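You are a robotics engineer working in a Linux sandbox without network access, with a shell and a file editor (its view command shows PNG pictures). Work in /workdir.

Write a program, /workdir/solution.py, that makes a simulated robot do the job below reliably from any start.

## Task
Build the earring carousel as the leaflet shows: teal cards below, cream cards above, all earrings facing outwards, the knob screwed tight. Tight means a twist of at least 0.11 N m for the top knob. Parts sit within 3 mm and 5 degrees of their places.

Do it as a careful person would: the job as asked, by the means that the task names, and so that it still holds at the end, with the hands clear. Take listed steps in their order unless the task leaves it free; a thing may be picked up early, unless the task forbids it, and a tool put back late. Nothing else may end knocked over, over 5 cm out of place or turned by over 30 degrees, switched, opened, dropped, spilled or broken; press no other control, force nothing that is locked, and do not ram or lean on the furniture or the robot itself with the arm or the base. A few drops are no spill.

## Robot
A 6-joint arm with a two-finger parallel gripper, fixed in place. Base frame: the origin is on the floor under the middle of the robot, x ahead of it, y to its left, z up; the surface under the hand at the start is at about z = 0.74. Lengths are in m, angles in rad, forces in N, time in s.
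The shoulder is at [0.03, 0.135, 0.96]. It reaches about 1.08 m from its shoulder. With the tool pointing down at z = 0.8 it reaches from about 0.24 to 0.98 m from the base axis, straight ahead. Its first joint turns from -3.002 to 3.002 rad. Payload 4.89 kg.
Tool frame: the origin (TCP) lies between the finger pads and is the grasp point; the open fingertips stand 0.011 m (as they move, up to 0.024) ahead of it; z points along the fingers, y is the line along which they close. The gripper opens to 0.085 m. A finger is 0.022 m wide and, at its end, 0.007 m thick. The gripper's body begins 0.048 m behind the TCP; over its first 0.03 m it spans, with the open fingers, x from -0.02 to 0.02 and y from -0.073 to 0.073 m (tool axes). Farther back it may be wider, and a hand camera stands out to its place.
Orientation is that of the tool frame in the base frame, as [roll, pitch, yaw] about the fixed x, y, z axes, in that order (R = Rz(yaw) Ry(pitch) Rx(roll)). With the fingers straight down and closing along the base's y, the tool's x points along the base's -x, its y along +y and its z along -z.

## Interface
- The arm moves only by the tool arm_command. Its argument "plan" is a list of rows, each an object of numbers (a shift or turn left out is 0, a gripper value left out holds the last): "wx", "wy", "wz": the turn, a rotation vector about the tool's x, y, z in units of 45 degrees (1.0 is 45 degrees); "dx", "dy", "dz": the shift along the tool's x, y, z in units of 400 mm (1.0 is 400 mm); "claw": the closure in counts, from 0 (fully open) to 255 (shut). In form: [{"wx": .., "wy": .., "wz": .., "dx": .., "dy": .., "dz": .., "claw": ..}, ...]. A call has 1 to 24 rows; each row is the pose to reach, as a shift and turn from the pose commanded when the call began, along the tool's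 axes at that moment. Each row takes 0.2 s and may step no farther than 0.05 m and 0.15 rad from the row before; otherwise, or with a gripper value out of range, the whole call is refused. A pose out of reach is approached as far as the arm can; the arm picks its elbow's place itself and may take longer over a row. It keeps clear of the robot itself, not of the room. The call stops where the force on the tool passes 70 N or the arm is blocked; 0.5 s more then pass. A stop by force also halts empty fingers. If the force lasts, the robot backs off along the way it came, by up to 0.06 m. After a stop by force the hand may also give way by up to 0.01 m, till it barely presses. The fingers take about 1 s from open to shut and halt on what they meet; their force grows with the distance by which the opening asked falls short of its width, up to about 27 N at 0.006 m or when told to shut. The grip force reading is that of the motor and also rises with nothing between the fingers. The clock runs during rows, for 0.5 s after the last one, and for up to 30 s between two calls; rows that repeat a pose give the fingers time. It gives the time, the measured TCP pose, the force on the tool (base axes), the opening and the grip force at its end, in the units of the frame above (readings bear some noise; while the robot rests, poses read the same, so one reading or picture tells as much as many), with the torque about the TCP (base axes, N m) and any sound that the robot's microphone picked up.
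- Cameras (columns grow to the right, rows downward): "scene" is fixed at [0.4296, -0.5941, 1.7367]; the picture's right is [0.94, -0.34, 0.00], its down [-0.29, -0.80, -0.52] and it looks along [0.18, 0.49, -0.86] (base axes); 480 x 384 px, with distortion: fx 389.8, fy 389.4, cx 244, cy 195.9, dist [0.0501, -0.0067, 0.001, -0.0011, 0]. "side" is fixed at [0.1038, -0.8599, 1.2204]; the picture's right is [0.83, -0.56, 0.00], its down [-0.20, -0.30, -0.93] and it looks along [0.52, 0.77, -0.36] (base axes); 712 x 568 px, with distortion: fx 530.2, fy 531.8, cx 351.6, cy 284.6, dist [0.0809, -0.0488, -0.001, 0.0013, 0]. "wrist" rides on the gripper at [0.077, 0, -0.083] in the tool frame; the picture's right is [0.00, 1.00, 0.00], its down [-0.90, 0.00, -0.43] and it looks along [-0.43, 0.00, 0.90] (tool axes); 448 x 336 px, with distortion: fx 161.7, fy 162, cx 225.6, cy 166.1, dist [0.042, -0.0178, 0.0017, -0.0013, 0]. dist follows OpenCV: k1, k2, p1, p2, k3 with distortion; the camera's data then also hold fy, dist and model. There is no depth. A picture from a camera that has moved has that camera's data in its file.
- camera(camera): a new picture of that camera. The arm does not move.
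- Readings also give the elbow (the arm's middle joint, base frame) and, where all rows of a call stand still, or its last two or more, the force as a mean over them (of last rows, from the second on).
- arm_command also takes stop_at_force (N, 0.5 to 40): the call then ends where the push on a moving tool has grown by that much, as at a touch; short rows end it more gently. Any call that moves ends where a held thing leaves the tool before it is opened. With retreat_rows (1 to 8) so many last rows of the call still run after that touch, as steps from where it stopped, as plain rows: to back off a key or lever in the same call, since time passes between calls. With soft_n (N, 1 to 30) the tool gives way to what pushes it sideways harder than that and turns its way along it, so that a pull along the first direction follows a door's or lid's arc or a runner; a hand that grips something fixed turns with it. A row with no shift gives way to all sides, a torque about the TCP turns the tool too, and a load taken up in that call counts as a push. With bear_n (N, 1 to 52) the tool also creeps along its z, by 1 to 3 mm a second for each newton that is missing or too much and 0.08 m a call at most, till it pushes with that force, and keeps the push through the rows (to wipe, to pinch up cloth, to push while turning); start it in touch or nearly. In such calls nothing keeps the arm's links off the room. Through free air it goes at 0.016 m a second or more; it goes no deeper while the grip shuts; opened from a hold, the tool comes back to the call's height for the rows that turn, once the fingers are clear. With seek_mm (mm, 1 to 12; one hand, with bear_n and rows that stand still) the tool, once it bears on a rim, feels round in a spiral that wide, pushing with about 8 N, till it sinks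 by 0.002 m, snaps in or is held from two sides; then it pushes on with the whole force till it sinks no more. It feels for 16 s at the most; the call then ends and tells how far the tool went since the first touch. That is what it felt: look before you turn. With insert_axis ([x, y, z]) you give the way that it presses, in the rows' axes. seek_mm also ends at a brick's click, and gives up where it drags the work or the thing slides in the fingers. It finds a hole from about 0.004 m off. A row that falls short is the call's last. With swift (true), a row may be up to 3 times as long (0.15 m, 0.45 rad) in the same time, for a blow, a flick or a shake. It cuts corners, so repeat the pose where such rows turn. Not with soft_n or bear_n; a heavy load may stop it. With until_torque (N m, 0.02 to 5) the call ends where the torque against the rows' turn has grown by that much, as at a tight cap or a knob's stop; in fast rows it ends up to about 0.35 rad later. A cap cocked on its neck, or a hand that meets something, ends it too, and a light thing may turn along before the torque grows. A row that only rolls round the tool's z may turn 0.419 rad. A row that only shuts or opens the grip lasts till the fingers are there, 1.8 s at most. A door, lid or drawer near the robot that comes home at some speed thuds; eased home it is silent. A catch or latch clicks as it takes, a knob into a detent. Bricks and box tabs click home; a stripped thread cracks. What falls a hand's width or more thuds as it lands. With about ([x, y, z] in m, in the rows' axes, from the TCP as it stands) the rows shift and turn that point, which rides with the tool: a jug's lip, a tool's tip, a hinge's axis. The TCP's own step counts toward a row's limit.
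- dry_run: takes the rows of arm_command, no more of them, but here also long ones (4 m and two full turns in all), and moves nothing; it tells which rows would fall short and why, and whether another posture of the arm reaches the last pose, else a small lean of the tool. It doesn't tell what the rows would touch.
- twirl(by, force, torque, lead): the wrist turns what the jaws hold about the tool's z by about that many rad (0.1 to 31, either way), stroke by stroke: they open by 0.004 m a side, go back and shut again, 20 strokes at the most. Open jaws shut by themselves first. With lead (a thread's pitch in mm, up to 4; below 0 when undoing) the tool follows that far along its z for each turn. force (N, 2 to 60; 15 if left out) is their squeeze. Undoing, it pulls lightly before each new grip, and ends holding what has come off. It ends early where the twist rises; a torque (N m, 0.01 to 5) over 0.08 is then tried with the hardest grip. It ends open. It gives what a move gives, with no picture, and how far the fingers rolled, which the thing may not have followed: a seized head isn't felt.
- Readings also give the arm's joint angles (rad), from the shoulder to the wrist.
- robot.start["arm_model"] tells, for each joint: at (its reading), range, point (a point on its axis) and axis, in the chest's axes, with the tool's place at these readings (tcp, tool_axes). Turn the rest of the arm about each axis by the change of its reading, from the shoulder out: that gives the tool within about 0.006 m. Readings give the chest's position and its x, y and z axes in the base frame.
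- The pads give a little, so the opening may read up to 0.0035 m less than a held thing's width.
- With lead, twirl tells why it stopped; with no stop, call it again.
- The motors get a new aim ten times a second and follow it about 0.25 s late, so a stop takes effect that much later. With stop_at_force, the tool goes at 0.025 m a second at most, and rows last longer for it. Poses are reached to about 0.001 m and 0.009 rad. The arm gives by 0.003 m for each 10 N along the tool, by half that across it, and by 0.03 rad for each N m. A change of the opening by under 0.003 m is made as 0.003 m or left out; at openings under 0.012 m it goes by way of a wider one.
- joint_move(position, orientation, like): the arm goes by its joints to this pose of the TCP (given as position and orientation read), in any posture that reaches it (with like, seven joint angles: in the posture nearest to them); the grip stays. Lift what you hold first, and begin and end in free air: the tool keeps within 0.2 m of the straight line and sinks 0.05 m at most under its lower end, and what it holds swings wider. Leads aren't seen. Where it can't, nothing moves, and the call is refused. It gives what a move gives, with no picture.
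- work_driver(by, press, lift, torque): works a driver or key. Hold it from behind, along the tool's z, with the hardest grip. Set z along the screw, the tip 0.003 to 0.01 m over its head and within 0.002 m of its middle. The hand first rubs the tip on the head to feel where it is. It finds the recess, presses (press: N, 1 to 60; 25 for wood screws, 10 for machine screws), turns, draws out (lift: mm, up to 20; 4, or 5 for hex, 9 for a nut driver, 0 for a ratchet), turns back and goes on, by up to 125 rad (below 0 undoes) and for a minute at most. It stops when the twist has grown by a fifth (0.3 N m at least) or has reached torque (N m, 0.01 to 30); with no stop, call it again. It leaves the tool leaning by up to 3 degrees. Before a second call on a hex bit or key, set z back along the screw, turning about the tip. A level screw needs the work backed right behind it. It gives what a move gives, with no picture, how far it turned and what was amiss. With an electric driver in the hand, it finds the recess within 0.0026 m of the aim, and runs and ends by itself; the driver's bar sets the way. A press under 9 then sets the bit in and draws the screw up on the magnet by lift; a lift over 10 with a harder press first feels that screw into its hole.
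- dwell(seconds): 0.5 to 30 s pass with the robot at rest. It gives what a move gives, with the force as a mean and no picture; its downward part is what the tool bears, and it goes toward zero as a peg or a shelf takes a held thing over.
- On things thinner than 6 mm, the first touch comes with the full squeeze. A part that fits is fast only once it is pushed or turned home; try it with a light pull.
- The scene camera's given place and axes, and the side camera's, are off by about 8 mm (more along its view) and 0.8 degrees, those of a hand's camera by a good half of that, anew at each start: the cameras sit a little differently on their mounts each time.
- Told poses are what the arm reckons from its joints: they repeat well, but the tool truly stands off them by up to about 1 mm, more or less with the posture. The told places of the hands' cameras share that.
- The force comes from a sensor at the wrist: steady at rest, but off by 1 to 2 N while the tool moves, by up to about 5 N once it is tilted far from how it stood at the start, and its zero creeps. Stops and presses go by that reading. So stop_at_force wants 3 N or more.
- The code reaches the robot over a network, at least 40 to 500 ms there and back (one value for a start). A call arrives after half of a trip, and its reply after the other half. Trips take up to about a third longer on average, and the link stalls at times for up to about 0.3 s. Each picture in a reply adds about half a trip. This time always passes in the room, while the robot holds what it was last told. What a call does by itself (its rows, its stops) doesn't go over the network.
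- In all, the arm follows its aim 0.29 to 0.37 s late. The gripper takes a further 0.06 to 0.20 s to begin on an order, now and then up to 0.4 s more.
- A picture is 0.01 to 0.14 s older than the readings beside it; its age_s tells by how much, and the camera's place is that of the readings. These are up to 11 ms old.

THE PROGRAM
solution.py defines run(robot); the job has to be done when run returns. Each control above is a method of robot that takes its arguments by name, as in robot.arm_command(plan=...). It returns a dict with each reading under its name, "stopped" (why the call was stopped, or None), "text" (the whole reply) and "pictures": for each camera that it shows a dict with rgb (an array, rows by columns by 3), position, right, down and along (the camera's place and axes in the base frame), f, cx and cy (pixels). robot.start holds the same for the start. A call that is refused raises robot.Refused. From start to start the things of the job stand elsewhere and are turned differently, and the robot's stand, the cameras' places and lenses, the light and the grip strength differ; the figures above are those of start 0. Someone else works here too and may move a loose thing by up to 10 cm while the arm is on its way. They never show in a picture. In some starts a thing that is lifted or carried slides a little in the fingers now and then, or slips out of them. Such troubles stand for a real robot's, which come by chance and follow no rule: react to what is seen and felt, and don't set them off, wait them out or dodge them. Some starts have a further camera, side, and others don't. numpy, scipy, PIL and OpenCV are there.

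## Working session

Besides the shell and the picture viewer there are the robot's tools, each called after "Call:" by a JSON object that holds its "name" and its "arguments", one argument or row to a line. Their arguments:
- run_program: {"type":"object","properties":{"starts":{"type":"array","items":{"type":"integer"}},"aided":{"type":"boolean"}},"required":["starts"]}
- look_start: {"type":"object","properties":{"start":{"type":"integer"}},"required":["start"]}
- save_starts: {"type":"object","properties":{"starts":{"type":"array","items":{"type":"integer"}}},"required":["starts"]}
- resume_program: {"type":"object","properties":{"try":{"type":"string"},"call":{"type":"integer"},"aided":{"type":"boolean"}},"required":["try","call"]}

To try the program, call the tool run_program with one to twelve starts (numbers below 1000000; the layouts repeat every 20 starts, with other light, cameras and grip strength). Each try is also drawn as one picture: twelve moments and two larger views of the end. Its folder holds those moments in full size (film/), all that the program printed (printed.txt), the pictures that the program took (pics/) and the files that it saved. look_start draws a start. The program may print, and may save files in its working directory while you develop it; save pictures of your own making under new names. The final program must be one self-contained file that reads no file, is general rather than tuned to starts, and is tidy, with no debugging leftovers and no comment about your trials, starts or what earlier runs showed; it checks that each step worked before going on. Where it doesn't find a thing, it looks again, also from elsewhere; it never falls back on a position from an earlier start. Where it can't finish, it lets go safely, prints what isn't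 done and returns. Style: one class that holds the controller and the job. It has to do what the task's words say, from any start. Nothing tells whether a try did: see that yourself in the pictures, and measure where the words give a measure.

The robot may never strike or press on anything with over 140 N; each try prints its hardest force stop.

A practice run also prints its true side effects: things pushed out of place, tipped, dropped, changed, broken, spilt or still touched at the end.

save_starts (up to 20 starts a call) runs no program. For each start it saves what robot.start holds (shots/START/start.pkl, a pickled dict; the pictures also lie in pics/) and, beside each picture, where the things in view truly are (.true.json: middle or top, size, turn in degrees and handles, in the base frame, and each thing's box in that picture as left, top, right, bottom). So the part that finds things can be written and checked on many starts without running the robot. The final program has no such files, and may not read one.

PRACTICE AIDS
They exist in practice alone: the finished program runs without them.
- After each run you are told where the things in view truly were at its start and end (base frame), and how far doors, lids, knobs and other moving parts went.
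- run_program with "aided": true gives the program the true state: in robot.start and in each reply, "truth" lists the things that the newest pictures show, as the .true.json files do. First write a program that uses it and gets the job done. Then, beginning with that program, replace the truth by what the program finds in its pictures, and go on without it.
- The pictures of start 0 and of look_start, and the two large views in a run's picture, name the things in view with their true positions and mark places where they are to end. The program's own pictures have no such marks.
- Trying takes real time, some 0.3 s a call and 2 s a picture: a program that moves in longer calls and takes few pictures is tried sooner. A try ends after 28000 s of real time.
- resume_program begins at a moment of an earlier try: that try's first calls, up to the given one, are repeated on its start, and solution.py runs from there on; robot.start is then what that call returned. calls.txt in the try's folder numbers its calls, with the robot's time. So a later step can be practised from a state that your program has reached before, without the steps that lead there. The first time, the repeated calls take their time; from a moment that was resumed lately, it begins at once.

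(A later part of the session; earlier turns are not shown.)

```bash
cd /workdir; cat src/e_job.py | head -c 29000
```

```text
    # -------------------------------------------------------------------------------------------- handling

    def grips(self, thing):
        """Ways to hold a thing, as (tool pose in its frame, lean). Its axis runs through the ends of the pads."""
        model, card = thing.model, "card" in thing.name
        hand = hand_shape(round((model.width + SPARE) / MM))
        points, own = np.vstack([hand.fingers, hand.body]), cKDTree(model.skin)
        frame, hold, least, yaws, tilts = np.eye(4), model.hold, 0.0, [-QUARTER, QUARTER] if card else YAWS, TILTS
        if not card and leaning(thing.pose) > 40 * DEG:
            # A part that has tipped over is taken across its waist, from just above what it lies on.
            waist, ground = apply(thing.pose, [0, 0, model.waist]), apply(thing.pose, model.skin)[:, 2].min()
            frame = inverse(thing.pose) @ shift(*waist[:2], ground) @ turn(z=np.arctan2(*thing.pose[1::-1, 2]))
            hold, least, tilts = 2 * MM, waist[2] - ground, WIDE_TILTS
            yaws = YAWS if leaning(thing.pose) > 175 * DEG else [0, np.pi]
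        for yaw, tilt in product(yaws, tilts):
            height = max(hold + 12 * MM * np.cos(tilt) + 11 * MM * abs(np.sin(tilt)), least)
            grip = frame @ hand_at([0, 0, height], yaw, tilt) @ shift(z=12 * MM - fingertip(model.width))
            if own.query(apply(grip, points), distance_upper_bound=ROOM)[0].min() > 4 * MM:
                yield grip, tilt

    def approach(self, thing, distance):
        """The shift from a grip to where the hand comes from: above, but along a card's face or an overhanging disc."""
        axis, way = thing.pose[:3, 2], np.array([0.0, 0.0, 1.0])
        if "tier" in thing.name and axis[2] < 0:
            way = unit(way - axis[2] * axis)
        return shift(*distance * (axis if "card" in thing.name else way))

    def choose_grip(self, thing, goals, liking, leeway=0.0):
        """The easiest grip with which a thing can be taken and brought to one of the goals: cost, grip, goal's index."""
        obstacles, efforts = self.obstacles(thing), {}

        def effort(pose, opening):
            key = tuple(pose[:3].round(3).ravel())
            if key not in efforts:
                free = self.can_reach(shift(z=HOVER) @ pose)
                efforts[key] = self.effort(pose, opening, obstacles, leeway) if free else np.inf
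            return efforts[key]

        best = np.inf, None, None
        for grip, tilt in self.grips(thing):
            cost, start = liking(tilt), thing.pose @ grip
            if cost < best[0]:
                cost += effort(start, self.opening_for(thing)) + self.detour(start)
            if cost < best[0] and leaning(thing.pose) > 10 * DEG:
                cost += effort(self.approach(thing, HOVER) @ start, self.opening_for(thing))
            for index, goal in enumerate(goals if cost < best[0] else []):
                end = goal @ grip
                if abs(end[2, 1]) < 0.2 and end[2, 2] < -0.3:
                    total = cost + effort(end, self.opening_for(thing, True)) + 3 * max(end[2, 2] + 0.65, 0)
                    total += 0.06 * abs(self.polar(end)[3] - self.polar(start)[3])
                    if total < best[0]:
                        best = total, grip, index
        return best

    def opening_for(self, thing, placing=False):
        """How wide the fingers are before a grip, or after it. Round a card in a tier there is little room."""
        narrow = "card" in thing.name and (placing or thing.base and "tier" in thing.base.name)
        return 13 * MM if narrow else thing.model.width + SPARE

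    def grasp(self, thing, grip):
        """Closes the fingers on a thing. One that stands upright is measured on the way down."""
        if grip is None:
            raise RuntimeError(f"there is no clear way to take the {thing.name}")
        views, card, standing = [], "card" in thing.name, self.stands(thing)
        for height in [HOVER] if card else [3.5 * HOVER, HOVER]:
            self.travel(self.within_reach(self.approach(thing, height) @ thing.pose @ grip), self.opening_for(thing))
            if standing:
                views.append(self.snap())
                measured = self.bearer(thing)
                measured.lost |= not self.measure(measured, views, LOOSE / 10 if thing.base else LOOSE, 0.4)
            for other in self.things:
                if other.lost:
                    raise RuntimeError(f"the {other.name} is not where it was")
        self.glide(self.approach(thing, HOVER - 8 * MM) @ thing.pose @ grip)
        arrived = self.glide(thing.pose @ grip, 5 * MM, stop_at_force=6)
        if arrived:
            self.set_opening(0.0)
        if not (arrived and self.gripping(thing)):
            thing.lost = True
            self.set_opening(self.opening_for(thing))
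            self.glide(self.approach(thing, HOVER) @ self.aim)
            raise RuntimeError(f"the fingers did not close on the {thing.name}")

    def pick(self, thing, grip):
        """Takes a thing and lifts it clear."""
        self.grasp(thing, grip)
        source, base, stood = thing.pose, thing.base, self.stands(thing)
        self.held, self.in_hand, thing.base = thing, centred(inverse(self.tool()) @ source), None
        self.rise(SLOT_DEPTH + thing.model.sag + 5 * MM if "card" in thing.name else HOVER, 8 * MM)
        if stood and "card" not in thing.name:
            self.check_hold(self.snap())
            if self.held_height(source) < HOVER - 6 * MM and base is None:
                self.set_down(source)
                raise RuntimeError(f"the {thing.name} slid in the fingers")

    def check_hold(self, view):
        """Measures how an upright held part sits between the pads, in case it has slid or turned."""
        thing, start = self.held, self.held.pose
        across = start[:3, :3].T @ view.tool[:3, 1]
        contact = shift(z=(thing.model.hold + thing.model.height) / 2) @ turn(z=np.arctan2(-across[0], across[1]))
        before = self.fit([thing], [view], np.zeros(6), (2,))[1]
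        best = before + 2, start
        for sag in np.arange(0, min(thing.model.height - thing.model.hold, 30 * MM), 6 * MM):
            thing.pose = shift(z=-sag) @ start
            motion, confirmed, expected = self.fit([thing], [view], SLIDE, (6, 3, 2, 2), start @ contact)
            if confirmed > max(0.4 * expected, best[0]):
                best = confirmed, motion @ thing.pose
            if confirmed > 0.85 * expected:
                break
        # A small change in height is more likely an error of sight than a slide.
        rise = best[1][2, 3] - start[2, 3]
        thing.pose = shift(z=-rise * (rise > -1.5 * MM)) @ best[1]
        self.in_hand = inverse(view.tool) @ thing.pose

    def holding_at(self, pose, height=0.0):
        """The tool's pose that puts the held thing at a height above a pose."""
        return shift(z=height) @ pose @ inverse(self.in_hand)

    def held_height(self, pose):
        return (self.tool() @ self.in_hand)[2, 3] - pose[2, 3]

    def let_go(self, pose, base):
        thing, self.held = self.held, None
        thing.pose, thing.base = pose, base
        self.set_opening(self.opening_for(thing, True))
        self.rise(HOVER)

    def free_spots(self, thing):
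        """Roomy points on the bare table in easy reach, the best first. Being near the thing counts a little."""
        points, room = MAP_POINTS[::10, ::10].reshape(-1, 2), self.room(thing)[::10, ::10].ravel()
        merit = (np.minimum(room, 0.15) - 0.3 * np.abs(np.linalg.norm(points - self.shoulder[:2], axis=1) - 0.55)
                 - 0.1 * np.linalg.norm(points - thing.pose[:2, 3], axis=1))
        return [[*point, self.table] for point in points[np.argsort(-merit)[:30:10]]]

    def set_down(self, pose):
        """Lowers the held thing to a pose until it or the fingers touch, and lets go."""
        if apart(self.aim, self.holding_at(pose)) > 3 * MM or abs(leaning(self.aim) - leaning(self.holding_at(pose))) > 3 * DEG:
            self.travel(self.holding_at(pose, self.held.model.sag + 12 * MM))
        self.glide(self.holding_at(pose, -2 * MM), 3 * MM, stop_at_force=4)
        self.let_go(pose, None)

    def hover_over(self, carrier, seat, height):
        """Brings the held thing over its seat and measures both afresh. Returns the seat's pose as seen from there."""
        for attempt in range(3):
            self.travel(self.holding_at(carrier.pose @ seat, height))
            view = self.snap()
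            if "card" not in self.held.name:
                self.check_hold(view)
            centre = carrier.pose[:3, 3]
            if self.measure(carrier, [view], LOOSE / 10, 0.27):
                goal = carrier.pose @ seat
                self.displace(carrier, shift(*centre - carrier.pose[:3, 3]))
                return goal
            self.find_again(self.bearer(carrier))
        raise RuntimeError(f"the {carrier.name} can't be made out")

    def enter(self, carrier, seat, rim, depth, offsets, force):
        """Lowers the held thing until it is so deep past a rim, whose height over the seat is given.

        Where it lands on the rim, it is measured again and tried a little aside. Returns where it is heading.
        """
        landings, hover = {}, rim + self.held.model.sag + 5 * MM
        for offset in offsets:
            if landings and min(landings.values()) < max(landings.values()) - depth:
                offset = min(landings, key=landings.get)
            goal = self.hover_over(carrier, seat, hover) @ shift(*np.multiply(offset, MM))
            if self.glide(self.holding_at(goal, rim + 3 * MM), 4 * MM, stop_at_force=force + 2):
                self.glide(self.holding_at(goal, rim - depth - 4 * MM), 1.6 * MM, stop_at_force=force)
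            height = self.tool()[2, 3]
            if height < max([self.holding_at(goal, rim)[2, 3], *landings.values()]) - depth:
                return goal
            landings[offset] = height
            self.rise(hover - self.held_height(goal))
        raise RuntimeError(f"the {self.held.name} does not go in")

    def slot_in(self, carrier, seat):
        """Puts the held card into a slot of a rack or tier."""
        goal = self.enter(carrier, seat, SLOT_DEPTH, 5 * MM, CARD_OFFSETS, 3)
        self.glide(self.holding_at(goal, 0.5 * MM), 2 * MM, stop_at_force=5)
        self.let_go(carrier.pose @ seat, carrier)

    # -------------------------------------------------------------------------------------------- things that lie awkwardly

    def move_part(self, thing, leeway):
        """Puts a part on an open place, as nearly upright as one grip allows. Returns whether a grip was found."""
        yaws, lean, stood = [turn(z=yaw) for yaw in YAWS[::2]], leaning(thing.pose), self.stands(thing)
        choices = [yaws + [yaw @ turn(x=np.pi) for yaw in yaws if thing.name in ("ring", "spacer")]]
        if lean > 40 * DEG:
            roll = np.arctan2(thing.pose[2, 1], -thing.pose[2, 0])
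            if "tier" in thing.name:
                # With its hub towards the robot, the hand has room to right a tier in a second go.
                choices.append([turn(z=yaw) @ turn(y=lean) @ turn(z=roll) for yaw in np.pi + TILTS[:5]])
            else:
                choices.append([yaw @ turn(y=QUARTER) @ turn(z=roll + more) for yaw in yaws for more in YAWS])
        for attitudes in choices:
            goals = [resting(thing.model, turn(z=np.arctan2(spot[1], spot[0])) @ attitude, spot)
                     for spot in self.free_spots(thing) for attitude in attitudes]
            _, grip, index = self.choose_grip(thing, [shift(z=10 * MM) @ goal for goal in goals], lambda tilt: 0.0, leeway)
            if grip is not None:
                self.pick(thing, grip)
                self.set_down(goals[index])
                thing.lost = not stood
                return True
        return False

    def rack_seats(self, card):
        """The empty slots of both racks as (rack, seat), with the card facing either way."""
        return [(rack, seat @ turn(z=yaw)) for rack in self.things if rack.name == "rack"
                for seat in self.free_seats(rack, card) for yaw in (0, np.pi)]

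    def move_card(self, card, leeway):
        """Stands a card in a rack. Returns whether a grip was found."""
        seats = [(rack, seat) for rack, seat in self.rack_seats(card) if apart(card.pose, rack.pose @ seat) > 20 * MM]
        _, grip, index = self.choose_grip(card, [rack.pose @ seat for rack, seat in seats], abs, leeway)
        if grip is not None:
            self.pick(card, grip)
            self.slot_in(*seats[index])
        return grip is not None

    def lay_flat(self):
        """Lays the held card on the open table, face up, by leaning it back on its lower edge."""
        card = self.held
        goals = [resting(card.model, turn(z=yaw) @ turn(y=-35 * DEG), spot) for spot in self.free_spots(card) for yaw in YAWS]
        obstacles = self.obstacles(card)
        self.set_down(min(goals, key=lambda goal: self.effort(self.holding_at(goal), 30 * MM, obstacles)
                          + self.detour(self.holding_at(goal))))
        card.lost = True

    def drag(self, card, motions, spots):
        """Presses the shut fingers on a spot of a card and takes it through as many motions as there is room for.

        Returns whether any spot served.
        """
        obstacles, best = self.obstacles(card), (np.inf, [])
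        for tilt, spot, yaw in product(TILTS[[0, 3, 4]], spots, YAWS + np.arctan2(*card.pose[1::-1, 2])):
            start = hand_at(apply(card.pose, spot) + [0, 0, MM], yaw, tilt) @ shift(np.sign(tilt) * 11 * MM, 0, -fingertip(0))
            path = [motion @ start for motion in motions]
            cost = 30 * np.linalg.norm(spot - spots[0]) + 4 * abs(tilt) + self.detour(start)
            if cost - len(path) / 2 < best[0] and self.can_reach(shift(z=HOVER) @ start):
                efforts = list(takewhile(np.isfinite, (self.effort(pose, 0.0, obstacles, 20 * MM) for pose in path[::3])))
                path = path[:3 * len(efforts)]
                if len(path) >= min(5, len(motions)):
                    best = min(best, (cost + np.mean(efforts) - len(path) / 2, path), key=lambda option: option[0])
        path = best[1]
        if path:
            self.travel(shift(z=HOVER / 2) @ path[0], 0.0)
            self.glide(shift(z=self.table - apply(path[0], hand_shape(0).fingers)[:, 2].min()) @ path[0], 3 * MM, stop_at_force=3)
            level = shift(z=self.aim[2, 3] - path[0][2, 3] - PRESS_DEPTH)
            self.drive([level @ path[0]] * 2, stop_at_force=20)
            self.drive([level @ pose for pose in path], stop_at_force=12)
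            card.pose = self.aim @ inverse(level @ path[0]) @ card.pose
            self.rise(HOVER, 8 * MM)
        return bool(path)

    def shove(self, card, points, spots):
        """Slides a card along a level path."""
        lengths = lengths_along(points)
        places = resample(points, lengths, np.linspace(0, lengths[-1], int(lengths[-1] / (4 * MM)) + 2))[:72]
        return self.drag(card, [shift(*place - places[0]) for place in places], spots)

    def swivel(self, card, angle, spots):
        """Turns a flat card. It is kept sliding in small circles, so that it takes little twist."""
        centre, angles = middle(card), np.linspace(0, angle, int(abs(angle) / 0.03) + 5)
        circling = [10 * MM * np.array([np.cos(0.4 * k) - 1, np.sin(0.4 * k), 0]) for k in range(len(angles))]
        return self.drag(card, [shift(*centre + aside) @ turn(z=a) @ shift(*-centre) for a, aside in zip(angles, circling)], spots)

    def strokes(self, thing):
        """Level strokes against a thing's rim, as (cost, fingertip's frame), the most promising first."""
        obstacles, room, skin = self.obstacles(thing), self.room(thing), apply(thing.pose, thing.model.skin)
        found = []
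        for bearing in YAWS:
            way = turn(z=bearing)[:3, 0]
            rubbing = np.mean([np.sum(obstacles.query(skin + way * run + [0, 0, MM], distance_upper_bound=3 * MM)[0] < 1)
                               for run in np.arange(5, 50, 8) * MM])
            cost = rubbing / 8 - min(room[cells_of(middle(thing) + STROKE * way)], 50 * MM) / (25 * MM)
            if apply(inverse(self.edge), middle(thing) + STROKE * way)[0] > -30 * MM:
                continue
            for aside, depth in product(np.linspace(-0.9, 0.9, 7) * thing.model.radius, (9 * MM, 4 * MM)):
                frame = shift(*middle(thing)[:2]) @ turn(z=bearing) @ shift(y=aside)
                band = apply(inverse(frame), skin)
                band = band[np.abs(band[:, 1]) < 6 * MM]
                if len(band):
                    rim = band[band[:, 0] < band[:, 0].min() + 4 * MM]
                    frame = frame @ shift(rim[:, 0].min(), 0, max(rim[:, 2].max() - depth, self.table))
                    tried = sum(separation(frame, other) < 25 * MM for other in self.poked)
                    found.append((cost + 1.7 * abs(aside) / thing.model.radius + 4 * MM / depth + 2 * tried, frame))
        return sorted(found, key=lambda stroke: stroke[0])

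    def poke(self, thing):
        """Pushes a thing by its rim with the shut fingers, the way that frees it best. Returns whether there was one."""
        obstacles, own, hand = self.obstacles(thing), cKDTree(apply(thing.pose, thing.model.skin)), hand_shape(0)

        def clear(pose, others, points):
            return others.query(apply(pose, points), distance_upper_bound=ROOM)[0].min() > 2.5 * MM

        def passable(pose):
            return clear(pose, obstacles, hand.fingers) and np.isfinite(self.effort(pose, 0.0, obstacles, 20 * MM))

        best = np.inf, None, None
        for (cost, frame), tilt, yaw in product(self.strokes(thing), TILTS[[0, 3, 4]], YAWS[::4]):
            cost += 2 * abs(tilt)
            if cost < best[0]:
                lowest = hand_at([0, 0, 0], yaw, tilt) @ shift(np.sign(tilt) * 11 * MM, 0, -fingertip(0))
                path = [frame @ shift(run) @ lowest for run in np.arange(-20 * MM, STROKE, 8 * MM)]
                path = list(takewhile(passable, path)) if clear(path[0], own, np.vstack([hand.fingers, hand.body])) else []
                if len(path) > 3 and passable(shift(z=HOVER / 2) @ path[0]):
                    cost += 3 - len(path) / 4 + self.detour(path[0])
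                    best = min(best, (cost, frame, path), key=lambda option: option[0])
        _, frame, path = best
        if path:
            self.poked.append(frame)
            self.travel(shift(z=HOVER / 2) @ path[0], 0.0)
            self.glide(path[0], 3 * MM, stop_at_force=3)
            self.glide(self.aim @ inverse(path[0]) @ path[-1], 4 * MM, stop_at_force=5)
            thing.pose, thing.lost = shift(*(self.aim - frame)[:2, 3]) @ thing.pose, True
            self.glide(shift(*-4 * MM * frame[:3, 0]) @ self.aim)
            self.rise(HOVER)
        return bool(path)

    def overhang(self, card, goals, liking):
        """The best pose for a flat card with its top over the table's edge, to be taken to one of the goals from."""
        def cost(pose):
            card.pose = pose
            return self.choose_grip(card, goals, liking)[0]

        tipped = turn(y=QUARTER) @ turn(z=np.pi * (card.pose[2, 0] > 0))
        lying = resting(card.model, tipped, [OVERHANG - card.model.height / 2, 0, MM])
        start, room, best = card.pose, self.room(card), (np.inf, None)
        places = [self.edge @ shift(y=y) for y in np.arange(0.075, self.edge_length - 0.07, 0.05) - self.edge_length / 2]
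        for place in sorted(places, key=lambda place: apart(place, start)):
            total = 2 * apart(place, start) if room[cells_of(apply(place, [-0.085, 0, 0]))] > 0.06 else np.inf
            for skew in -8 * DEG, 8 * DEG:
                total += cost(place @ turn(z=skew) @ lying) / 2 if total < best[0] else np.inf
            best = min(best, (total, place @ lying), key=lambda option: option[0])
        card.pose = start
        return best[1]

    def slide_card(self, card, goals, liking):
        """Slides a card that can't be gripped: into the open, up to the table's edge, and at last part way over it."""
        if apply(card.pose, card.model.skin)[:, 2].max() > self.table + 5 * MM:
            return self.poke(card)
        goal = self.overhang(card, goals, liking)
        if goal is None:
            goals = [rack.pose @ seat for rack, seat in self.rack_seats(card)]
            goal = self.overhang(card, goals, liking)
        spots = [np.array([0, y, z]) * MM for y in (0, -16, 16) for z in (34, 20, 48, 9, 59)]
        for _ in range(12 if goal is not None else 0):
            start, end = card.pose, apply(goal, card.model.centre)
            angle = wrap(np.arctan2(*goal[1::-1, 2]) - np.arctan2(*card.pose[1::-1, 2]))
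            if np.linalg.norm(end - middle(card)) > RUN_UP + 25 * MM:
                moved = self.shove(card, self.route(card, middle(card), end - RUN_UP * self.edge[:3, 0]), spots)
            elif abs(angle) > 7 * DEG:
                moved = self.swivel(card, angle, spots)
            else:
                moved = self.shove(card, np.array([middle(card), end])[:, :2], spots[1:2])
            if moved:
                planned = separation(start, card.pose)
                card.lost = not self.measure(card, [self.look_at([card], 0.2)])
                self.find_lost()
                if self.choose_grip(card, goals, liking)[1] is not None:
                    return True
            if not moved or separation(start, card.pose) < 0.3 * planned - 5 * MM:
                return self.poke(card)
        return False

    def fetch(self, thing, carrier, seats, liking):
        """Picks a thing up for one of a carrier's seats and returns that seat. Where no grip serves, moves it first."""
        for _ in range(8):
            self.find_lost()
            goals, card = [carrier.pose @ seat for seat in seats], "card" in thing.name
            for leeway in 0.0, 30 * MM:
                if card or self.stands(thing):
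                    _, grip, index = self.choose_grip(thing, goals, liking, leeway)
                    if grip is not None:
                        self.pick(thing, grip)
                        return seats[index]
                if self.move_card(thing, leeway) if card else self.move_part(thing, leeway):
                    break
            else:
                if thing.base or not (self.slide_card(thing, goals, liking) if card else self.poke(thing)):
                    break
        raise RuntimeError(f"there is no clear way to take the {thing.name}")

    def recover(self):
        """Empties the hand and brings it into free air after a setback."""
        thing = self.held
        if thing and self.gripping(thing):
            foot = self.named("foot")
            threaded = apart(self.aim @ self.in_hand, foot.pose) < 15 * MM
            self.rise(max(SLOT_DEPTH, threaded * (foot.model.height + HOVER - self.held_height(foot.pose))), 8 * MM)
            if "card" in thing.name:
                self.lay_flat()
            else:
                self.set_down(shift(*self.free_spots(thing)[0]) @ turn(z=heading(self.aim @ self.in_hand)))
                thing.lost = True
        else:
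            if thing:
                self.held, thing.pose, thing.lost = None, self.aim @ self.in_hand, True
            self.set_opening(min(self.reading["width"] + SPARE, FULL_OPENING))
            self.rise(HOVER)

    # -------------------------------------------------------------------------------------------- the job

    def check_seated(self, thing):
        """Looks at a part that should be in its place. If it is not seen there, it counts as lost."""
        views = []
        for _ in range(3):
            views.append(self.look_at([thing], 0.2 + 0.8 * thing.model.radius, views))
            self.measure(self.bearer(thing), views[-1:])
            if "tier" in thing.name:
                self.measure(thing, views[-1:], LOOSE * [0.03, 0.03, 0, 0, 0, 1])
            spread = SLACK if "card" in thing.name else [0.3 * MM, 0.3 * MM, 5 * MM, 0, 0, 0]
            motion, confirmed, expected = self.fit([thing], views[-1:], spread, (6, 3, 2, 2))
            off = step_between(thing.pose, motion @ thing.pose)
            if confirmed > 0.4 * expected + 4 and np.linalg.norm(off[:3]) < 3 * MM and np.linalg.norm(off[3:]) < 5 * DEG:
                return views[-1]
        thing.lost, thing.done = True, False
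        raise RuntimeError(f"the {thing.name} is not seen in its place")

    def stack(self, name):
        """Threads a part onto the rod and lowers it all the way. The tiers' pockets are set parallel."""
        self.find_lost()
        thing, foot = self.named(name), self.named("foot")
        yaws = YAWS
        if name == "small tier":
            yaws = heading(self.named("large tier").pose) - heading(foot.pose) + QUARTER * np.arange(4)
        seats = [shift(z=SEAT_HEIGHT[name]) @ turn(z=yaw) for yaw in yaws]
        off = min((step_between(foot.pose @ seat, thing.pose) for seat in seats), key=lambda step: abs(step[5]))
        if thing.base is foot and abs(off[2]) < 2 * MM and (name != "small tier" or abs(off[5]) < 2 * DEG):
            thing.pose = foot.pose @ shift(z=SEAT_HEIGHT[name]) @ turn(z=heading(thing.pose) - heading(foot.pose))
        else:
            seat = self.fetch(thing, foot, seats, lambda tilt: 0.5 * abs(tilt - 5 * DEG))
            goal = self.enter(foot, seat, foot.model.height - SEAT_HEIGHT[name], STUD_LENGTH + 4 * MM, ROUND_OFFSETS, 8)
            for _ in range(3):
                self.glide(self.holding_at(goal, -1 * MM), 10 * MM, stop_at_force=10)
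                if self.held_height(goal) < 2.5 * MM:
                    break
            self.let_go(foot.pose @ seat, foot)
        self.check_seated(thing)

    def screw_knob(self):
        """Sets the knob on the stud and turns it tight."""
        def straight(tilt):
            return np.inf if tilt else 0.0

        self.find_lost()
        knob, foot = self.named("knob"), self.named("foot")
        seats = [shift(z=SEAT_HEIGHT["knob"]) @ turn(z=yaw) for yaw in YAWS]
        if knob.base is foot:
            self.grasp(knob, self.choose_grip(knob, [knob.pose], straight)[1])
        else:
            self.enter(foot, self.fetch(knob, foot, seats, straight), foot.model.height - SEAT_HEIGHT["knob"], 4 * MM,
                       ROUND_OFFSETS, 4)
        self.held, knob.pose, knob.base = None, foot.pose @ seats[0], foot
        stops = 0
        for _ in range(8):
            self.reading = self.robot.twirl(by=25, force=15, torque=TIGHT, lead=1.0)
            self.aim, self.opening = self.tool(), self.reading["width"]
            stops += "torque asked" in (self.reading["stopped"] or "")
            if stops == 2:
                break
        else:
            knob.lost = True
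            raise RuntimeError("the knob does not get tight")
        self.rise(HOVER)
        self.check_seated(knob)

    def read_card(self, card):
        """Looks at the front of a card in a slot. Returns whether it stands on its feet rather than on its head."""
        sides = []
        for card.pose in card.pose, card.pose @ turn(z=np.pi):
            face = self.face(card, self.check_seated(card))
            sides.append((pattern(face), card.pose, face))
            if pattern(face) > PRINTED:
                break
        _, card.pose, face = max(sides, key=lambda side: side[0])
        if correlation(face[::-1, ::-1], card.face) > max(correlation(face, card.face) + 0.1, 0.3):
            return False
        card.face = face if card.base.name == "rack" else card.face
        return True

    def hang_card(self, colour, tier_name):
        """Moves one card of a colour into a free pocket of a tier, earrings outwards."""
        def hanging():
            return card.base is tier and card.pose[:2, 0] @ (card.pose - tier.pose)[:2, 3] > 0

        self.find_lost()
        tier = self.named(tier_name)
        cards = [thing for thing in self.things if thing.name == f"{colour} card" and not thing.done]
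        if not cards:
            raise RuntimeError(f"no {colour} card is left")
        card = max(cards, key=lambda card: (card.base is None or card.base.name != "rack", np.hypot(*card.pose[:2, 3])))
        for _ in range(4):
            if card.base and not self.read_card(card):
                self.pick(card, self.choose_grip(card, [card.pose], abs, 30 * MM)[1])
                self.lay_flat()
            elif hanging():
                card.done = True
                return
            self.slot_in(tier, self.fetch(card, tier, self.free_seats(tier, card), lambda tilt: abs(tilt - 30 * DEG) / 2))
        raise RuntimeError(f"the {colour} card does not hang right")

    def review(self, colour, tier_name):
        """Looks over a tier's cards once more, and hangs again any that has come out."""
        for card in self.things
```

```bash
cd /workdir; cat src/e_job.py | tail -c +28900
```

```text
r a tier's cards once more, and hangs again any that has come out."""
        for card in self.things:
            if card.name == f"{colour} card":
                if card.done:
                    self.check_seated(card)
                else:
                    self.hang_card(colour, tier_name)

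    def build(self):
        teal, cream = ("teal", "large tier"), ("cream", "small tier")
        steps = [("finding the parts", self.survey),
                 ("the ring", partial(self.stack, "ring")),
                 ("the large tier", partial(self.stack, "large tier")),
                 *[(f"teal card {k + 1}", partial(self.hang_card, *teal)) for k in range(4)],
                 ("the spacer", partial(self.stack, "spacer")),
                 ("the check of the teal cards", partial(self.review, *teal)),
                 ("the small tier", partial(self.stack, "small tier")),
                 ("the knob", self.screw_knob),
                 *[(f"cream card {k + 1}", partial(self.hang_card, *cream)) for k in range(4)],
                 ("the check of the cream cards", partial(self.review, *cream))]
        while steps and self.persist(*steps[0]):
            steps.pop(0)
        self.persist("clearing the hand", self.recover)
        print("Not done: " + ", ".join(name for name, _ in steps) if steps else "The carousel is built.")

    def persist(self, name, step):
        """Tries a step until it has worked, recovering from each setback. Returns whether it has."""
        for attempt in range(ATTEMPTS):
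            try:
                if attempt:
                    self.recover()
                step()
                return True
            except (RuntimeError, self.robot.Refused) as trouble:
                print(f"Setback at {name}: {trouble}.")
        return False


def run(robot):
    CarouselBuilder(robot).build()
```

```bash
cd /workdir; cat src/d_see.py
```

```text
    # -------------------------------------------------------------------------------------------- seeing

    def snap(self):
        """A picture from the hand's camera. Things in whose place it shows bare table are marked as lost."""
        view = pinhole(self.robot.camera(camera="wrist")["pictures"]["wrist"])
        view.tool = self.tool()
        view.hand = hand_shape(round(np.clip(self.reading["width"], 0, FULL_OPENING) / MM))
        view.usable = view.valid & ~ndimage.binary_dilation(cover(view, view.hand, inverse(self.mount)), iterations=10)
        view.rgb *= self.gains
        view.table = bare_table(view.rgb, view.usable)
        if self.held:
            self.held.pose = view.tool @ self.in_hand
        for thing in self.things:
            if thing.base is None and thing is not self.held and apart(view.tool, thing.pose, 3) < 0.4 and not thing.lost:
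                pixels = self.surface(view, thing)
                # Glare on brass can look like the table.
                most = 0.7 if thing.model.solids[0].material == "brass" else 0.25
                thing.lost = len(pixels) > 30 and pick_pixels(view.table, pixels).mean() > most
        self.last_view = view
        return view

    def camera(self, view):
        return view.tool @ self.mount

    def in_the_way(self, view, thing):
        """The hand and the other things that may overlap a thing in a view, with their poses in the camera's frame."""
        into = inverse(self.camera(view))

        def cone(other):
            centre = apply(into @ other.pose, other.model.centre)
            return unit(centre), np.arcsin(min(other.model.extent / np.linalg.norm(centre), 1))

        axis, spread = cone(thing)
        return [(view.hand, inverse(self.mount))] + [
            (other.model, into @ other.pose) for other in self.things
            if other is not thing and not other.lost
            and np.arccos(min(cone(other)[0] @ axis, 1)) < cone(other)[1] + spread]

    def fit(self, group, views, spread, reaches, pivot=None):
        """Finds the motion of a rigid group of things that suits the views best, without making it.

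        spread gives the plausible shift and turn along the pivot's axes. Returns the motion, and the numbers of
        edge points that confirm it and that should have.
        """
        if pivot is None:
            pivot = group[0].pose if leaning(group[0].pose) < 10 * DEG else shift(*middle(group[0]))
        free = np.flatnonzero(spread)

        def motion(values):
            return pivot @ nudge(np.eye(6)[:, free] @ values) @ inverse(pivot)

        def placer(into, pose):
            return lambda values: into @ motion(values) @ pose

        sights = [(view, thing.model, placer(inverse(self.camera(view)), thing.pose), self.in_the_way(view, thing))
                  for view in views for thing in group]
        values, confirmed, expected = align(sights, np.asarray(spread)[free], reaches)
        return motion(values), confirmed, expected

    def surface(self, view, thing):
        return visible_surface(view, thing.model, inverse(self.camera(view)) @ thing.pose, self.in_the_way(view, thing))

    def colours(self, thing, views):
        """The colours that the views show where a thing is thought to be."""
        pixels = [(view, self.surface(view, thing)) for view in views]
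        return np.vstack([np.zeros((0, 3))] + [colours_at(view, p[None])[0] for view, p in pixels if len(p)])

    def showing(self, view, thing):
        """How many edge points of a thing a view shows."""
        pose = inverse(self.camera(view)) @ thing.pose
        return sum(len(edge[0]) for edge in visible_edges(view, thing.model, pose, self.in_the_way(view, thing)))

    def riders(self, thing):
        """A thing and all that stands in or on it."""
        return [thing] + [rider for other in self.things if other.base is thing for rider in self.riders(other)]

    def bearer(self, thing):
        """What stands on the table under a thing; the thing itself if it is loose."""
        return self.bearer(thing.base) if thing.base else thing

    def stands(self, thing):
        """Whether a thing stands properly: a card in a slot, any other part upright on the rod or on the table."""
        on_table = "card" not in thing.name and leaning(thing.pose) < 3 * DEG and thing.pose[2, 3] < self.table + 3 * MM
        return on_table or thing.base is not None

    def displace(self, thing, motion):
        for rider in self.riders(thing):
            rider.pose = motion @ rider.pose

    def measure(self, thing, views, spread=LOOSE, least=0.55):
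        """Corrects a thing's pose from views. Returns whether they show it about where it was thought to be."""
        group = [thing] + [rider for rider in self.riders(thing)[1:] if "card" not in rider.name]
        motion, confirmed, expected = self.fit(group, views, spread, (6, 3, 2, 2))
        if confirmed < least * expected + 6:
            return False
        self.displace(thing, motion)
        return True

    def look_at(self, things, distance=0.22, shun=()):
        """Takes a picture from a clear pose that shows these things well, turned away from the views to shun."""
        focus = np.mean([apply(thing.pose, thing.model.solids[0].centre) for thing in things], axis=0)
        obstacles = self.obstacles(self.held)
        options = []
        for yaw, tilt, scale in product(np.arange(0, 360, 30) * DEG, np.array([-20, 0, 25]) * DEG, (1, 1.3, 1.7)):
            camera = hand_at([0, 0, 0], yaw, tilt) @ self.mount @ turn(x=10 * DEG)
            pose = hand_at(focus - scale * distance * camera[:3, 2] - camera[:3, 3], yaw, tilt)
            if any(unit(focus - self.camera(view)[:3, 3]) @ camera[:3, 2] > 0.9 for view in shun):
                continue
            if self.can_reach(pose) and self.gaps(pose, FULL_OPENING, obstacles, loaded=True).min() > 0.9 * ROOM:
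                view = SimpleNamespace(**{**vars(self.last_view), "tool": pose, "hand": hand_shape(85)})
                fronts = [unit(self.camera(view)[:3, 3] - focus) @ thing.pose[:3, 0]
                          for thing in things if "card" in thing.name and thing.base]
                worth = sum(np.log(self.showing(view, thing) + 1) for thing in things) / len(things)
                options.append((self.detour(pose) - worth - min(fronts, default=0), pose))
        if not options:
            raise RuntimeError(f"there is no clear view of the {things[0].name}")
        self.travel(min(options, key=lambda option: option[0])[1], None if self.held else FULL_OPENING)
        return self.snap()

    # -------------------------------------------------------------------------------------------- finding the things

    def map_table(self, views, height=0.0, masks=None):
        """For each cell at a height over the table: in how many views it lies before bare table, and in any at all."""
        bare, seen = np.zeros(MAP_SIZE), np.zeros(MAP_SIZE)
        for view, mask in zip(views, masks or [view.table for view in views]):
            camera = self.camera(view)
            near = np.linalg.norm(MAP_POINTS - camera[:2, 3], axis=-1) < 1.3 * (camera[2, 3] - self.table - height)
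            bare += near & onto_map(view, camera, mask, self.table + height)
            seen += near & onto_map(view, camera, view.usable, self.table + height)
        return bare, seen

    def sweep(self, offset=0.0):
        """Pictures from high above. Places that have turned out not to be over the table are left out."""
        stations = [hand_at([r * np.cos(b), r * np.sin(b), self.table + TALLEST + 0.07], b)
                    for r, step in ((0.46, 36), (0.8, 22)) for b in (np.arange(-4, 4) + offset) * step * DEG]
        stations = [self.within_reach(pose) for pose in stations if abs(heading(pose @ DOWN)) < 85 * DEG]
        views = []
        while stations:
            pose = stations.pop(np.argmin([self.detour(station) for station in stations]))
            bare, seen = self.map_table(views)
            below = np.linalg.norm(MAP_POINTS - pose[:2, 3], axis=-1) < 0.12
            if np.mean(((bare > 0) | (seen == 0))[below]) > 0.3:
                self.travel(pose, None if self.held else FULL_OPENING)
                views.append(self.snap())
        return views

    def spot(self, thing, views):
        """The likeliest place on the table for a thing, as (score, pose). A laden foot is known by its large tier."""
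        poses = [(rider, rider.pose) for rider in self.riders(thing)]
        shown = next((rider for rider, _ in poses if rider.name == "large tier"), thing)
        base = shown.model.solids[0]
        bare, seen = self.map_table(views, apply(inverse(thing.pose) @ shown.pose, base.centre)[2])
        taken = np.where(seen > 0, 1 - bare / np.maximum(seen, 1), 1) ** 2
        yaws = np.arange(0, np.pi, 4 * DEG) if thing.name == "rack" else [heading(thing.pose)]
        rest = [other for other in self.things if other.base is None and other is not thing and other is not self.held]

        def rate():
            near = sorted(views, key=lambda view: -len(self.surface(view, shown)) / apart(view.tool, shown.pose, 3))[:4]
            self.displace(thing, self.fit([shown], near, LOOSE * [1, 1, 0, 0, 0, len(yaws) > 1], (4,))[0])
            colour = likeness(self.colours(shown, near), base.material)
            if colour < 0.2:
                return 0.0, thing.pose
            if "tier" in shown.name:
                self.scan_yaw(shown, near[:2])
            motion, confirmed, expected = self.fit([shown], near, LOOSE, (3, 2, 2))
            return colour * confirmed / (expected + 10), motion @ thing.pose

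        found = [(0.0, thing.pose)]
        for point, yaw in footprint_peaks(taken, shown.model, yaws, 6):
            self.displace(thing, shift(*point, self.table) @ turn(z=yaw) @ inverse(thing.pose))
            if not any(overlap(thing, other) for other in rest):
                found.append(rate())
            for rider, pose in poses:
                rider.pose = pose
        return max(found, key=lambda entry: entry[0])

    def scan_yaw(self, tier, views):
        """Turns a tier's model to where its slots meet those in the views."""
        centre, trials = tier.pose, []
        for angle in np.arange(-45, 45, 6) * DEG:
            tier.pose = centre @ turn(z=angle)
            trials.append((sum(self.fit([tier], [view], LOOSE / 3, (2, 2))[1] for view in views), angle))
        tier.pose = centre
        self.displace(tier, centre @ turn(z=max(trials)[1]) @ inverse(centre))

    def discover(self, names, views, least):
        """Adds the named things to the known ones, the plainest first. Adds views until all are found."""
        wanted = [make(name, np.eye(4)) for name in names]
        offsets = [0.5, 0.25]
        while wanted:
            spots = [self.spot(thing, views) for thing in wanted]
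            best = np.argmax([score for score, _ in spots])
            if spots[best][0] > least:
                wanted[best].pose = spots[best][1]
                self.things.append(wanted.pop(best))
            elif offsets:
                views += self.sweep(offsets.pop(0))
            else:
                raise RuntimeError(f"the {wanted[0].name} is nowhere to be seen")

    def calibrate(self, views):
        """Finds the camera's true place on the hand, and the table's height, from many views of the known things."""
        def stand(k, values):
            x, y, yaw = values[7 + 3 * k:10 + 3 * k]
            return shift(x, y, values[6]) @ self.things[k].pose @ turn(z=yaw)

        def placer(view, k):
            return lambda values: inverse(self.camera(view) @ nudge(values[:6])) @ stand(k, values)

        sights = [(view, thing.model, placer(view, k), self.in_the_way(view, thing))
                  for view in views for k, thing in enumerate(self.things) if apart(view.tool, thing.pose) < 0.45]
        spread = [5 * MM] * 3 + [0.6 * DEG] * 3 + [1 * MM] + [10 * MM, 10 * MM, 5 * DEG] * len(self.things)
        values, confirmed, expected = align(sights, spread, (5, 3, 2, 2))
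        for k, thing in enumerate(self.things):
            thing.pose = stand(k, values)
        self.mount = self.mount @ nudge(values[:6])
        self.table += values[6]
        return confirmed / (expected + 1)

    def map_clutter(self, views):
        """Maps all else that stands on the table, as columns that reach as high as the views can't rule out."""
        bare, seen = self.map_table(views)
        regions = ndimage.label(bare > 0)[0]
        self.free_table = regions == 1 + np.bincount(regions.ravel())[1:].argmax()
        points = MAP_POINTS[self.free_table]
        rim = cv2.convexHull(np.stack(cells_of(np.vstack([points, 1.1 * points]))[::-1], axis=-1).astype(np.int32))
        known = np.zeros(MAP_SIZE, bool)
        for thing in self.things:
            known[cells_of(apply(thing.pose, thing.model.skin))] = True
        unknown = (cv2.fillConvexPoly(np.zeros(MAP_SIZE, np.uint8), rim, 1) > 0) & (seen > 0) & (bare == 0)
        standing = unknown = ndimage.binary_opening(unknown & (ndimage.distance_transform_edt(~known) > 5), iterations=2)
        top = np.zeros(MAP_SIZE)
        for height in np.arange(0.02, TALLEST, 0.02):
            top[standing] = self.table + height
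            standing = standing & (self.map_table(views, height)[0] == 0)
        self.clutter_top = ndimage.maximum_filter(top, 2 * int((ROOM + LINK_RADIUS / 2) / CELL) + 1)
        self.clutter_gap = -depth_within(unknown)
        self.map_edge(views)

    def map_edge(self, views):
        """Finds the table's edge that faces the robot: its middle, with x pointing off the table, and its length."""
        corners = cv2.boxPoints(cv2.minAreaRect(MAP_POINTS[self.free_table].astype(np.float32))).astype(float)
        middles = (corners + np.roll(corners, 1, axis=0)) / 2
        outward = unit(middles - corners.mean(axis=0))
        side = np.argmin(outward @ corners.mean(axis=0))
        self.edge = shift(*middles[side], self.table) @ turn(z=np.arctan2(*outward[side, ::-1]))
        self.edge_length = np.linalg.norm(corners[side] - corners[side - 1])
        above = [view for view in views if (inverse(self.edge) @ self.camera(view))[0, 3] < 0]
        motion = self.fit([make("table edge", self.edge)], above, [6 * MM, 0, 0, 0, 0, 1 * DEG], (6, 3, 2))[0]
        self.edge = motion @ self.edge

    def read_rack(self, rack):
        """Adds the cards that stand in a rack, and tells their colours from a look at their faces."""
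        if rack.pose[:2, 0] @ rack.pose[:2, 3] > 0:
            rack.pose = rack.pose @ turn(z=np.pi)
        cards = [make("teal card", rack.pose @ seat, rack) for seat in rack.model.seats]
        self.things += cards
        views = []
        while cards and len(views) < 3:
            views.append(self.look_at(cards, 0.26, views))
            self.measure(rack, views)
            for card in cards:
                colours = self.colours(card, views)
                score, colour = max((likeness(colours, colour), colour) for colour in ("teal", "cream"))
                card.name = f"{colour} card" if score > 0.3 and len(colours) > 40 else "other card"
                card.model = SHAPES[card.name] if len(colours) > 40 else card.model
                card.face = self.face(card, views[-1])
            cards = [card for card in cards if len(self.colours(card, views)) <= 40]

    def survey(self):
        """Finds all the parts and whatever else is on the table, and calibrates the camera on the way."""
        self.things = []
        views = self.sweep()
        self.discover(["foot", "large tier", "small tier"], views, 0.15)
        self.calibrate(views)
        self.discover(["rack", "rack"], views, 0.5)
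        self.map_clutter(views)
        close = []
        for _ in range(3):
            close.append(self.look_at([self.named("large tier")], 0.26, close))
        for tier in self.named("large tier"), self.named("small tier"):
            self.scan_yaw(tier, sorted(views + close, key=lambda view: -self.showing(view, tier))[:2])
        if self.calibrate(views + close) < 0.7:
            raise RuntimeError("the pictures do not agree with each other")
        self.discover(["ring", "spacer", "knob"], views, 0.3)
        self.map_clutter(views)
        for rack in [thing for thing in self.things if thing.name == "rack"]:
            self.read_rack(rack)

    def named(self, name):
        return next(thing for thing in self.things if thing.name == name)

    def find_again(self, thing):
        """Finds a rack or the foot when it is not where it was: first nearby, then all over the table."""
        views, before = [], thing.pose
        for attempt in range(4):
            if attempt < 2:
                views += [self.look_at([thing], 0.36, views)]
            else:
                views += self.sweep(attempt / 4)
            score, pose = self.spot(thing, views)
            if score > 0.35:
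                angle = wrap(heading(pose) - heading(before), np.pi) if thing.name == "rack" else 0.0
                self.displace(thing, shift(*(pose - before)[:3, 3]) @ before @ turn(z=angle) @ inverse(before))
                thing.lost = False
                for tier in [rider for rider in self.riders(thing) if "tier" in rider.name]:
                    views.append(self.look_at([tier], 0.24))
                    self.scan_yaw(tier, views[-1:])
                self.measure(thing, views[-2:], least=0.4)
                return
        raise RuntimeError(f"the {thing.name} is nowhere to be seen")

    def weigh_pixels(self, view, thing):
        """Notes in a view how much each pixel speaks for or against a lost thing, and what may hide it there."""
        view.camera = self.camera(view)
        lines = sight_lines(view) @ view.camera[:3, :3].T

        def cells_at(height):
            return cells_of(view.camera[:3, 3] + lines * (height - view.camera[2, 3]) / np.minimum(lines[..., 2:], -1e-3))

        foreign = depth_within(self.table_top())[cells_at(self.table)] < 4 * MM
        for height in np.arange(self.table + 0.04, view.camera[2, 3], 0.04):
            foreign |= ((self.clutter_gap < 0) & (self.clutter_top > height))[cells_at(height)]
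        rival = np.maximum(view.table, 0.85 * foreign)
        view.depth = np.full(view.valid.shape, np.inf)
        for other in self.things:
            if not other.lost and other is not self.held:
                depth = depth_image(view, other.model, inverse(view.camera) @ other.pose)
                material = other.model.solids[0].material
                alike = resemblance(view.rgb, material) if material else 0.8
                rival = np.maximum(rival, alike * ndimage.binary_dilation(np.isfinite(depth), iterations=2))
                view.depth = np.minimum(view.depth, depth)
        view.evidence = (resemblance(view.rgb, thing.model.solids[0].material) - rival) * view.usable
        view.evidence[[0, -1]] = view.evidence[:, [0, -1]] = 0

    def free_seats(self, carrier, but=None):
        """The empty slots of a rack or tier."""
        cards = [rider for rider in self.riders(carrier)[1:] if rider is not but]
        return [seat for seat in carrier.model.seats if all(apart(card.pose, carrier.pose @ seat) > 20 * MM for card in cards)]

    def guesses(self, thing, views):
        """Poses that suit the views, as (pose, freedom, base): at rest on the table, in a slot, on the rod, anyhow."""
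        model, random, foot = thing.model, np.random.default_rng(0), self.named("foot")
        eyes = np.vstack([np.tile(view.camera[:3, 3], (np.sum(view.evidence > 0.4), 1)) for view in views])
        lines = np.vstack([sight_lines(view)[view.evidence > 0.4] @ view.camera[:3, :3].T for view in views])
        if len(lines) < 10:
            return

        def seeds(heights):
            chosen = random.integers(len(lines), size=len(heights))
            return eyes[chosen] + lines[chosen] * ((heights - eyes[chosen, 2]) / np.minimum(lines[chosen, 2], -0.1))[:, None]

        def breed(turns, centres, freedom):
            return best_silhouette(views, model, turns, centres, freedom, self.table), np.array(freedom)

        yaws = Rotation.from_rotvec(random.uniform(0, 2 * np.pi, (3000, 1)) * [0, 0, 1])
        for tip in [-QUARTER] if "card" in thing.name else [0] if "tier" in thing.name else [0, QUARTER]:
            height = apply(resting(model, turn(y=tip), [0, 0, self.table]), model.centre)[2]
            yield *breed(yaws * Rotation.from_rotvec([0, tip, 0]), seeds(np.full(3000, height)), [1, 1, 0, 0, 0, 1]), None
        if thing.name == "knob":
            # Its outline is much the same from all sides, so only its place is sought.
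            yield *breed(yaws, seeds(self.table + 0.22 * random.random(3000)), [1, 1, 1, 0, 0, 0]), None
        else:
            yield *breed(Rotation.random(12000, 0), seeds(self.table + 0.22 * random.random(12000) ** 3), [1] * 6), None
        if "card" in thing.name:
            for carrier in self.things:
                for seat in self.free_seats(carrier, thing) if hasattr(carrier.model, "seats") else []:
                    yield carrier.pose @ seat, np.zeros(6), carrier
        else:
            heights = random.uniform(SEAT_HEIGHT[thing.name], foot.model.height, (3000, 1)) * [0, 0, 1]
            yield *breed(yaws, foot.pose[:3, 3] + model.centre + heights, [0, 0, 1, 0, 0, 1]), foot

    def search(self, thing, views):
        """Moves a lost thing's model to where it explains the views best. Returns how well its edges are confirmed."""
        def worth(pose):
            turns, centres = Rotation.from_matrix(pose[None, :3, :3]), apply(pose, [thing.model.centre])
            return np.ravel(silhouette_worth(views, thing.model, turns, centres, self.table))

        best = 0.0, 0.0, thing.pose, None
        for pose, freedom, base in list(self.guesses(thing, views)):
            if worth(pose)[0] < max(0.2 * worth(pose)[1], 1e-4) or np.linalg.norm(pose[:3, 3] - self.shoulder) > 1.1:
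                continue
            thing.pose = pose
            near = sorted(views, key=lambda view: -self.showing(view, thing))[:3]
            if "tier" in thing.name:
                self.scan_yaw(thing, near[:2])
            spread = np.where(freedom, [3 * MM] * 3 + [5 * DEG] * 3, [0.5 * MM] * 2 + [0, 0, 0, 0.5 * DEG])
            motion, confirmed, expected = self.fit([thing], near, spread, (4, 3, 2, 2), shift(*middle(thing)))
            share = confirmed / (expected + 5)
            merit = worth(motion @ thing.pose)[0] * (0.3 + share) * (0.85 if freedom[:3].all() else 1)
            if merit > best[0]:
                best = merit, share, motion @ thing.pose, base
        thing.pose, thing.base = best[2:]
        return best[1]

    def locate(self, thing):
        """Finds a loose part, however it has come to lie: first near where it was, then all over the table."""
        before, views, share = thing.pose, [], 0.0
        below = resting(thing.model, np.eye(4), [*middle(thing)[:2], self.table])
        for attempt in range(12):
            if share < 0.2:
                share, thing.pose, thing.base = 0.0, below, None
            if attempt in (4, 8) and share < 0.4:
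                new = self.sweep(attempt / 16)
            else:
                new = [self.look_at([thing], (0.19 if share else 0.27) + thing.model.radius, views[-2:])]
            for view in new:
                self.weigh_pixels(view, thing)
            views += new
            aimed, share = middle(thing), self.search(thing, views)
            steady = attempt and len(new) == 1 and np.linalg.norm(middle(thing) - aimed) < 40 * MM
            if steady and share > 0.72 - 0.045 * attempt:
                thing.lost = False
                self.orient(thing, views[-2:], before)
                return
        thing.pose, thing.base = below, None
        raise RuntimeError(f"the {thing.name} is nowhere to be seen")

    def face(self, card, view):
        """The front of a card as a view shows it: log colours against its ground colour, nan where it is not seen."""
        pose = inverse(self.camera(view)) @ card.pose
        eye = inverse(pose)[:3, 3]
        points = np.array(list(product([1], np.arange(-23, 24, 2), np.arange(3, 66, 2)))) * MM
        pixels = project(view, apply(pose, points))
        seen = pick_pixels(view.valid, pixels) & unhidden(points, eye, pose, self.in_the_way(view, card), 2 * MM)
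        if seen.sum() < 100 or unit(eye - card.model.centre)[0] < 0.25:
            return np.full((24, 32, 3), np.nan)
        colours = np.log(np.maximum(colours_at(view, pixels[None])[0], 0) + 10)
        return np.where(seen[:, None], colours - np.median(colours[seen], axis=0), np.nan).reshape(24, 32, 3)

    def orient(self, thing, views, before):
        """Settles which end of a part is its top and which side of a card its front, where the outline can't tell."""
        if "tier" in thing.name:
            return
        poses, merits = [thing.pose @ half for half in turned_over(thing.model)], []
        for thing.pose in poses:
            if "card" in thing.name:
                faces = [face for face in (self.face(thing, view) for view in views) if np.isfinite(face).any()]
                merit = max((correlation(face, thing.face) - 0.35 for face in faces), default=0.0)
                merits.append(merit - 0.02 * np.linalg.norm(step_between(before, thing.pose)[3:]))
            else:
                merits.append(0.01 * thing.pose[2, 2] + (thing.name == "knob") * self.hole_shows(thing, views))
        thing.pose = poses[np.argmax(merits)]

    def hole_shows(self, knob, views):
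        """Above zero if the views show the knob's hole where it should be, or no hole on its top."""
        total = 0.0
        for view, (height, sign) in product(views, [(0.0, -1), (knob.model.height, 1)]):
            pose = inverse(self.camera(view)) @ knob.pose @ shift(z=height)
            if sign * unit(inverse(pose)[:3, 3])[2] > 0.25:
                rings = [cylinder(radius, 0, 0) for radius in (1, 8)]
                inner, outer = (np.median(colours_at(view, project(view, apply(pose, ring))[None])) for ring in rings)
                total += sign * (inner / outer - 0.75)
        return total

    def find_lost(self):
        for thing in sorted(self.things, key=lambda thing: -thing.model.extent):
            if thing.lost:
                self.find_again(thing) if thing.name in ("foot", "rack") else self.locate(thing)
```

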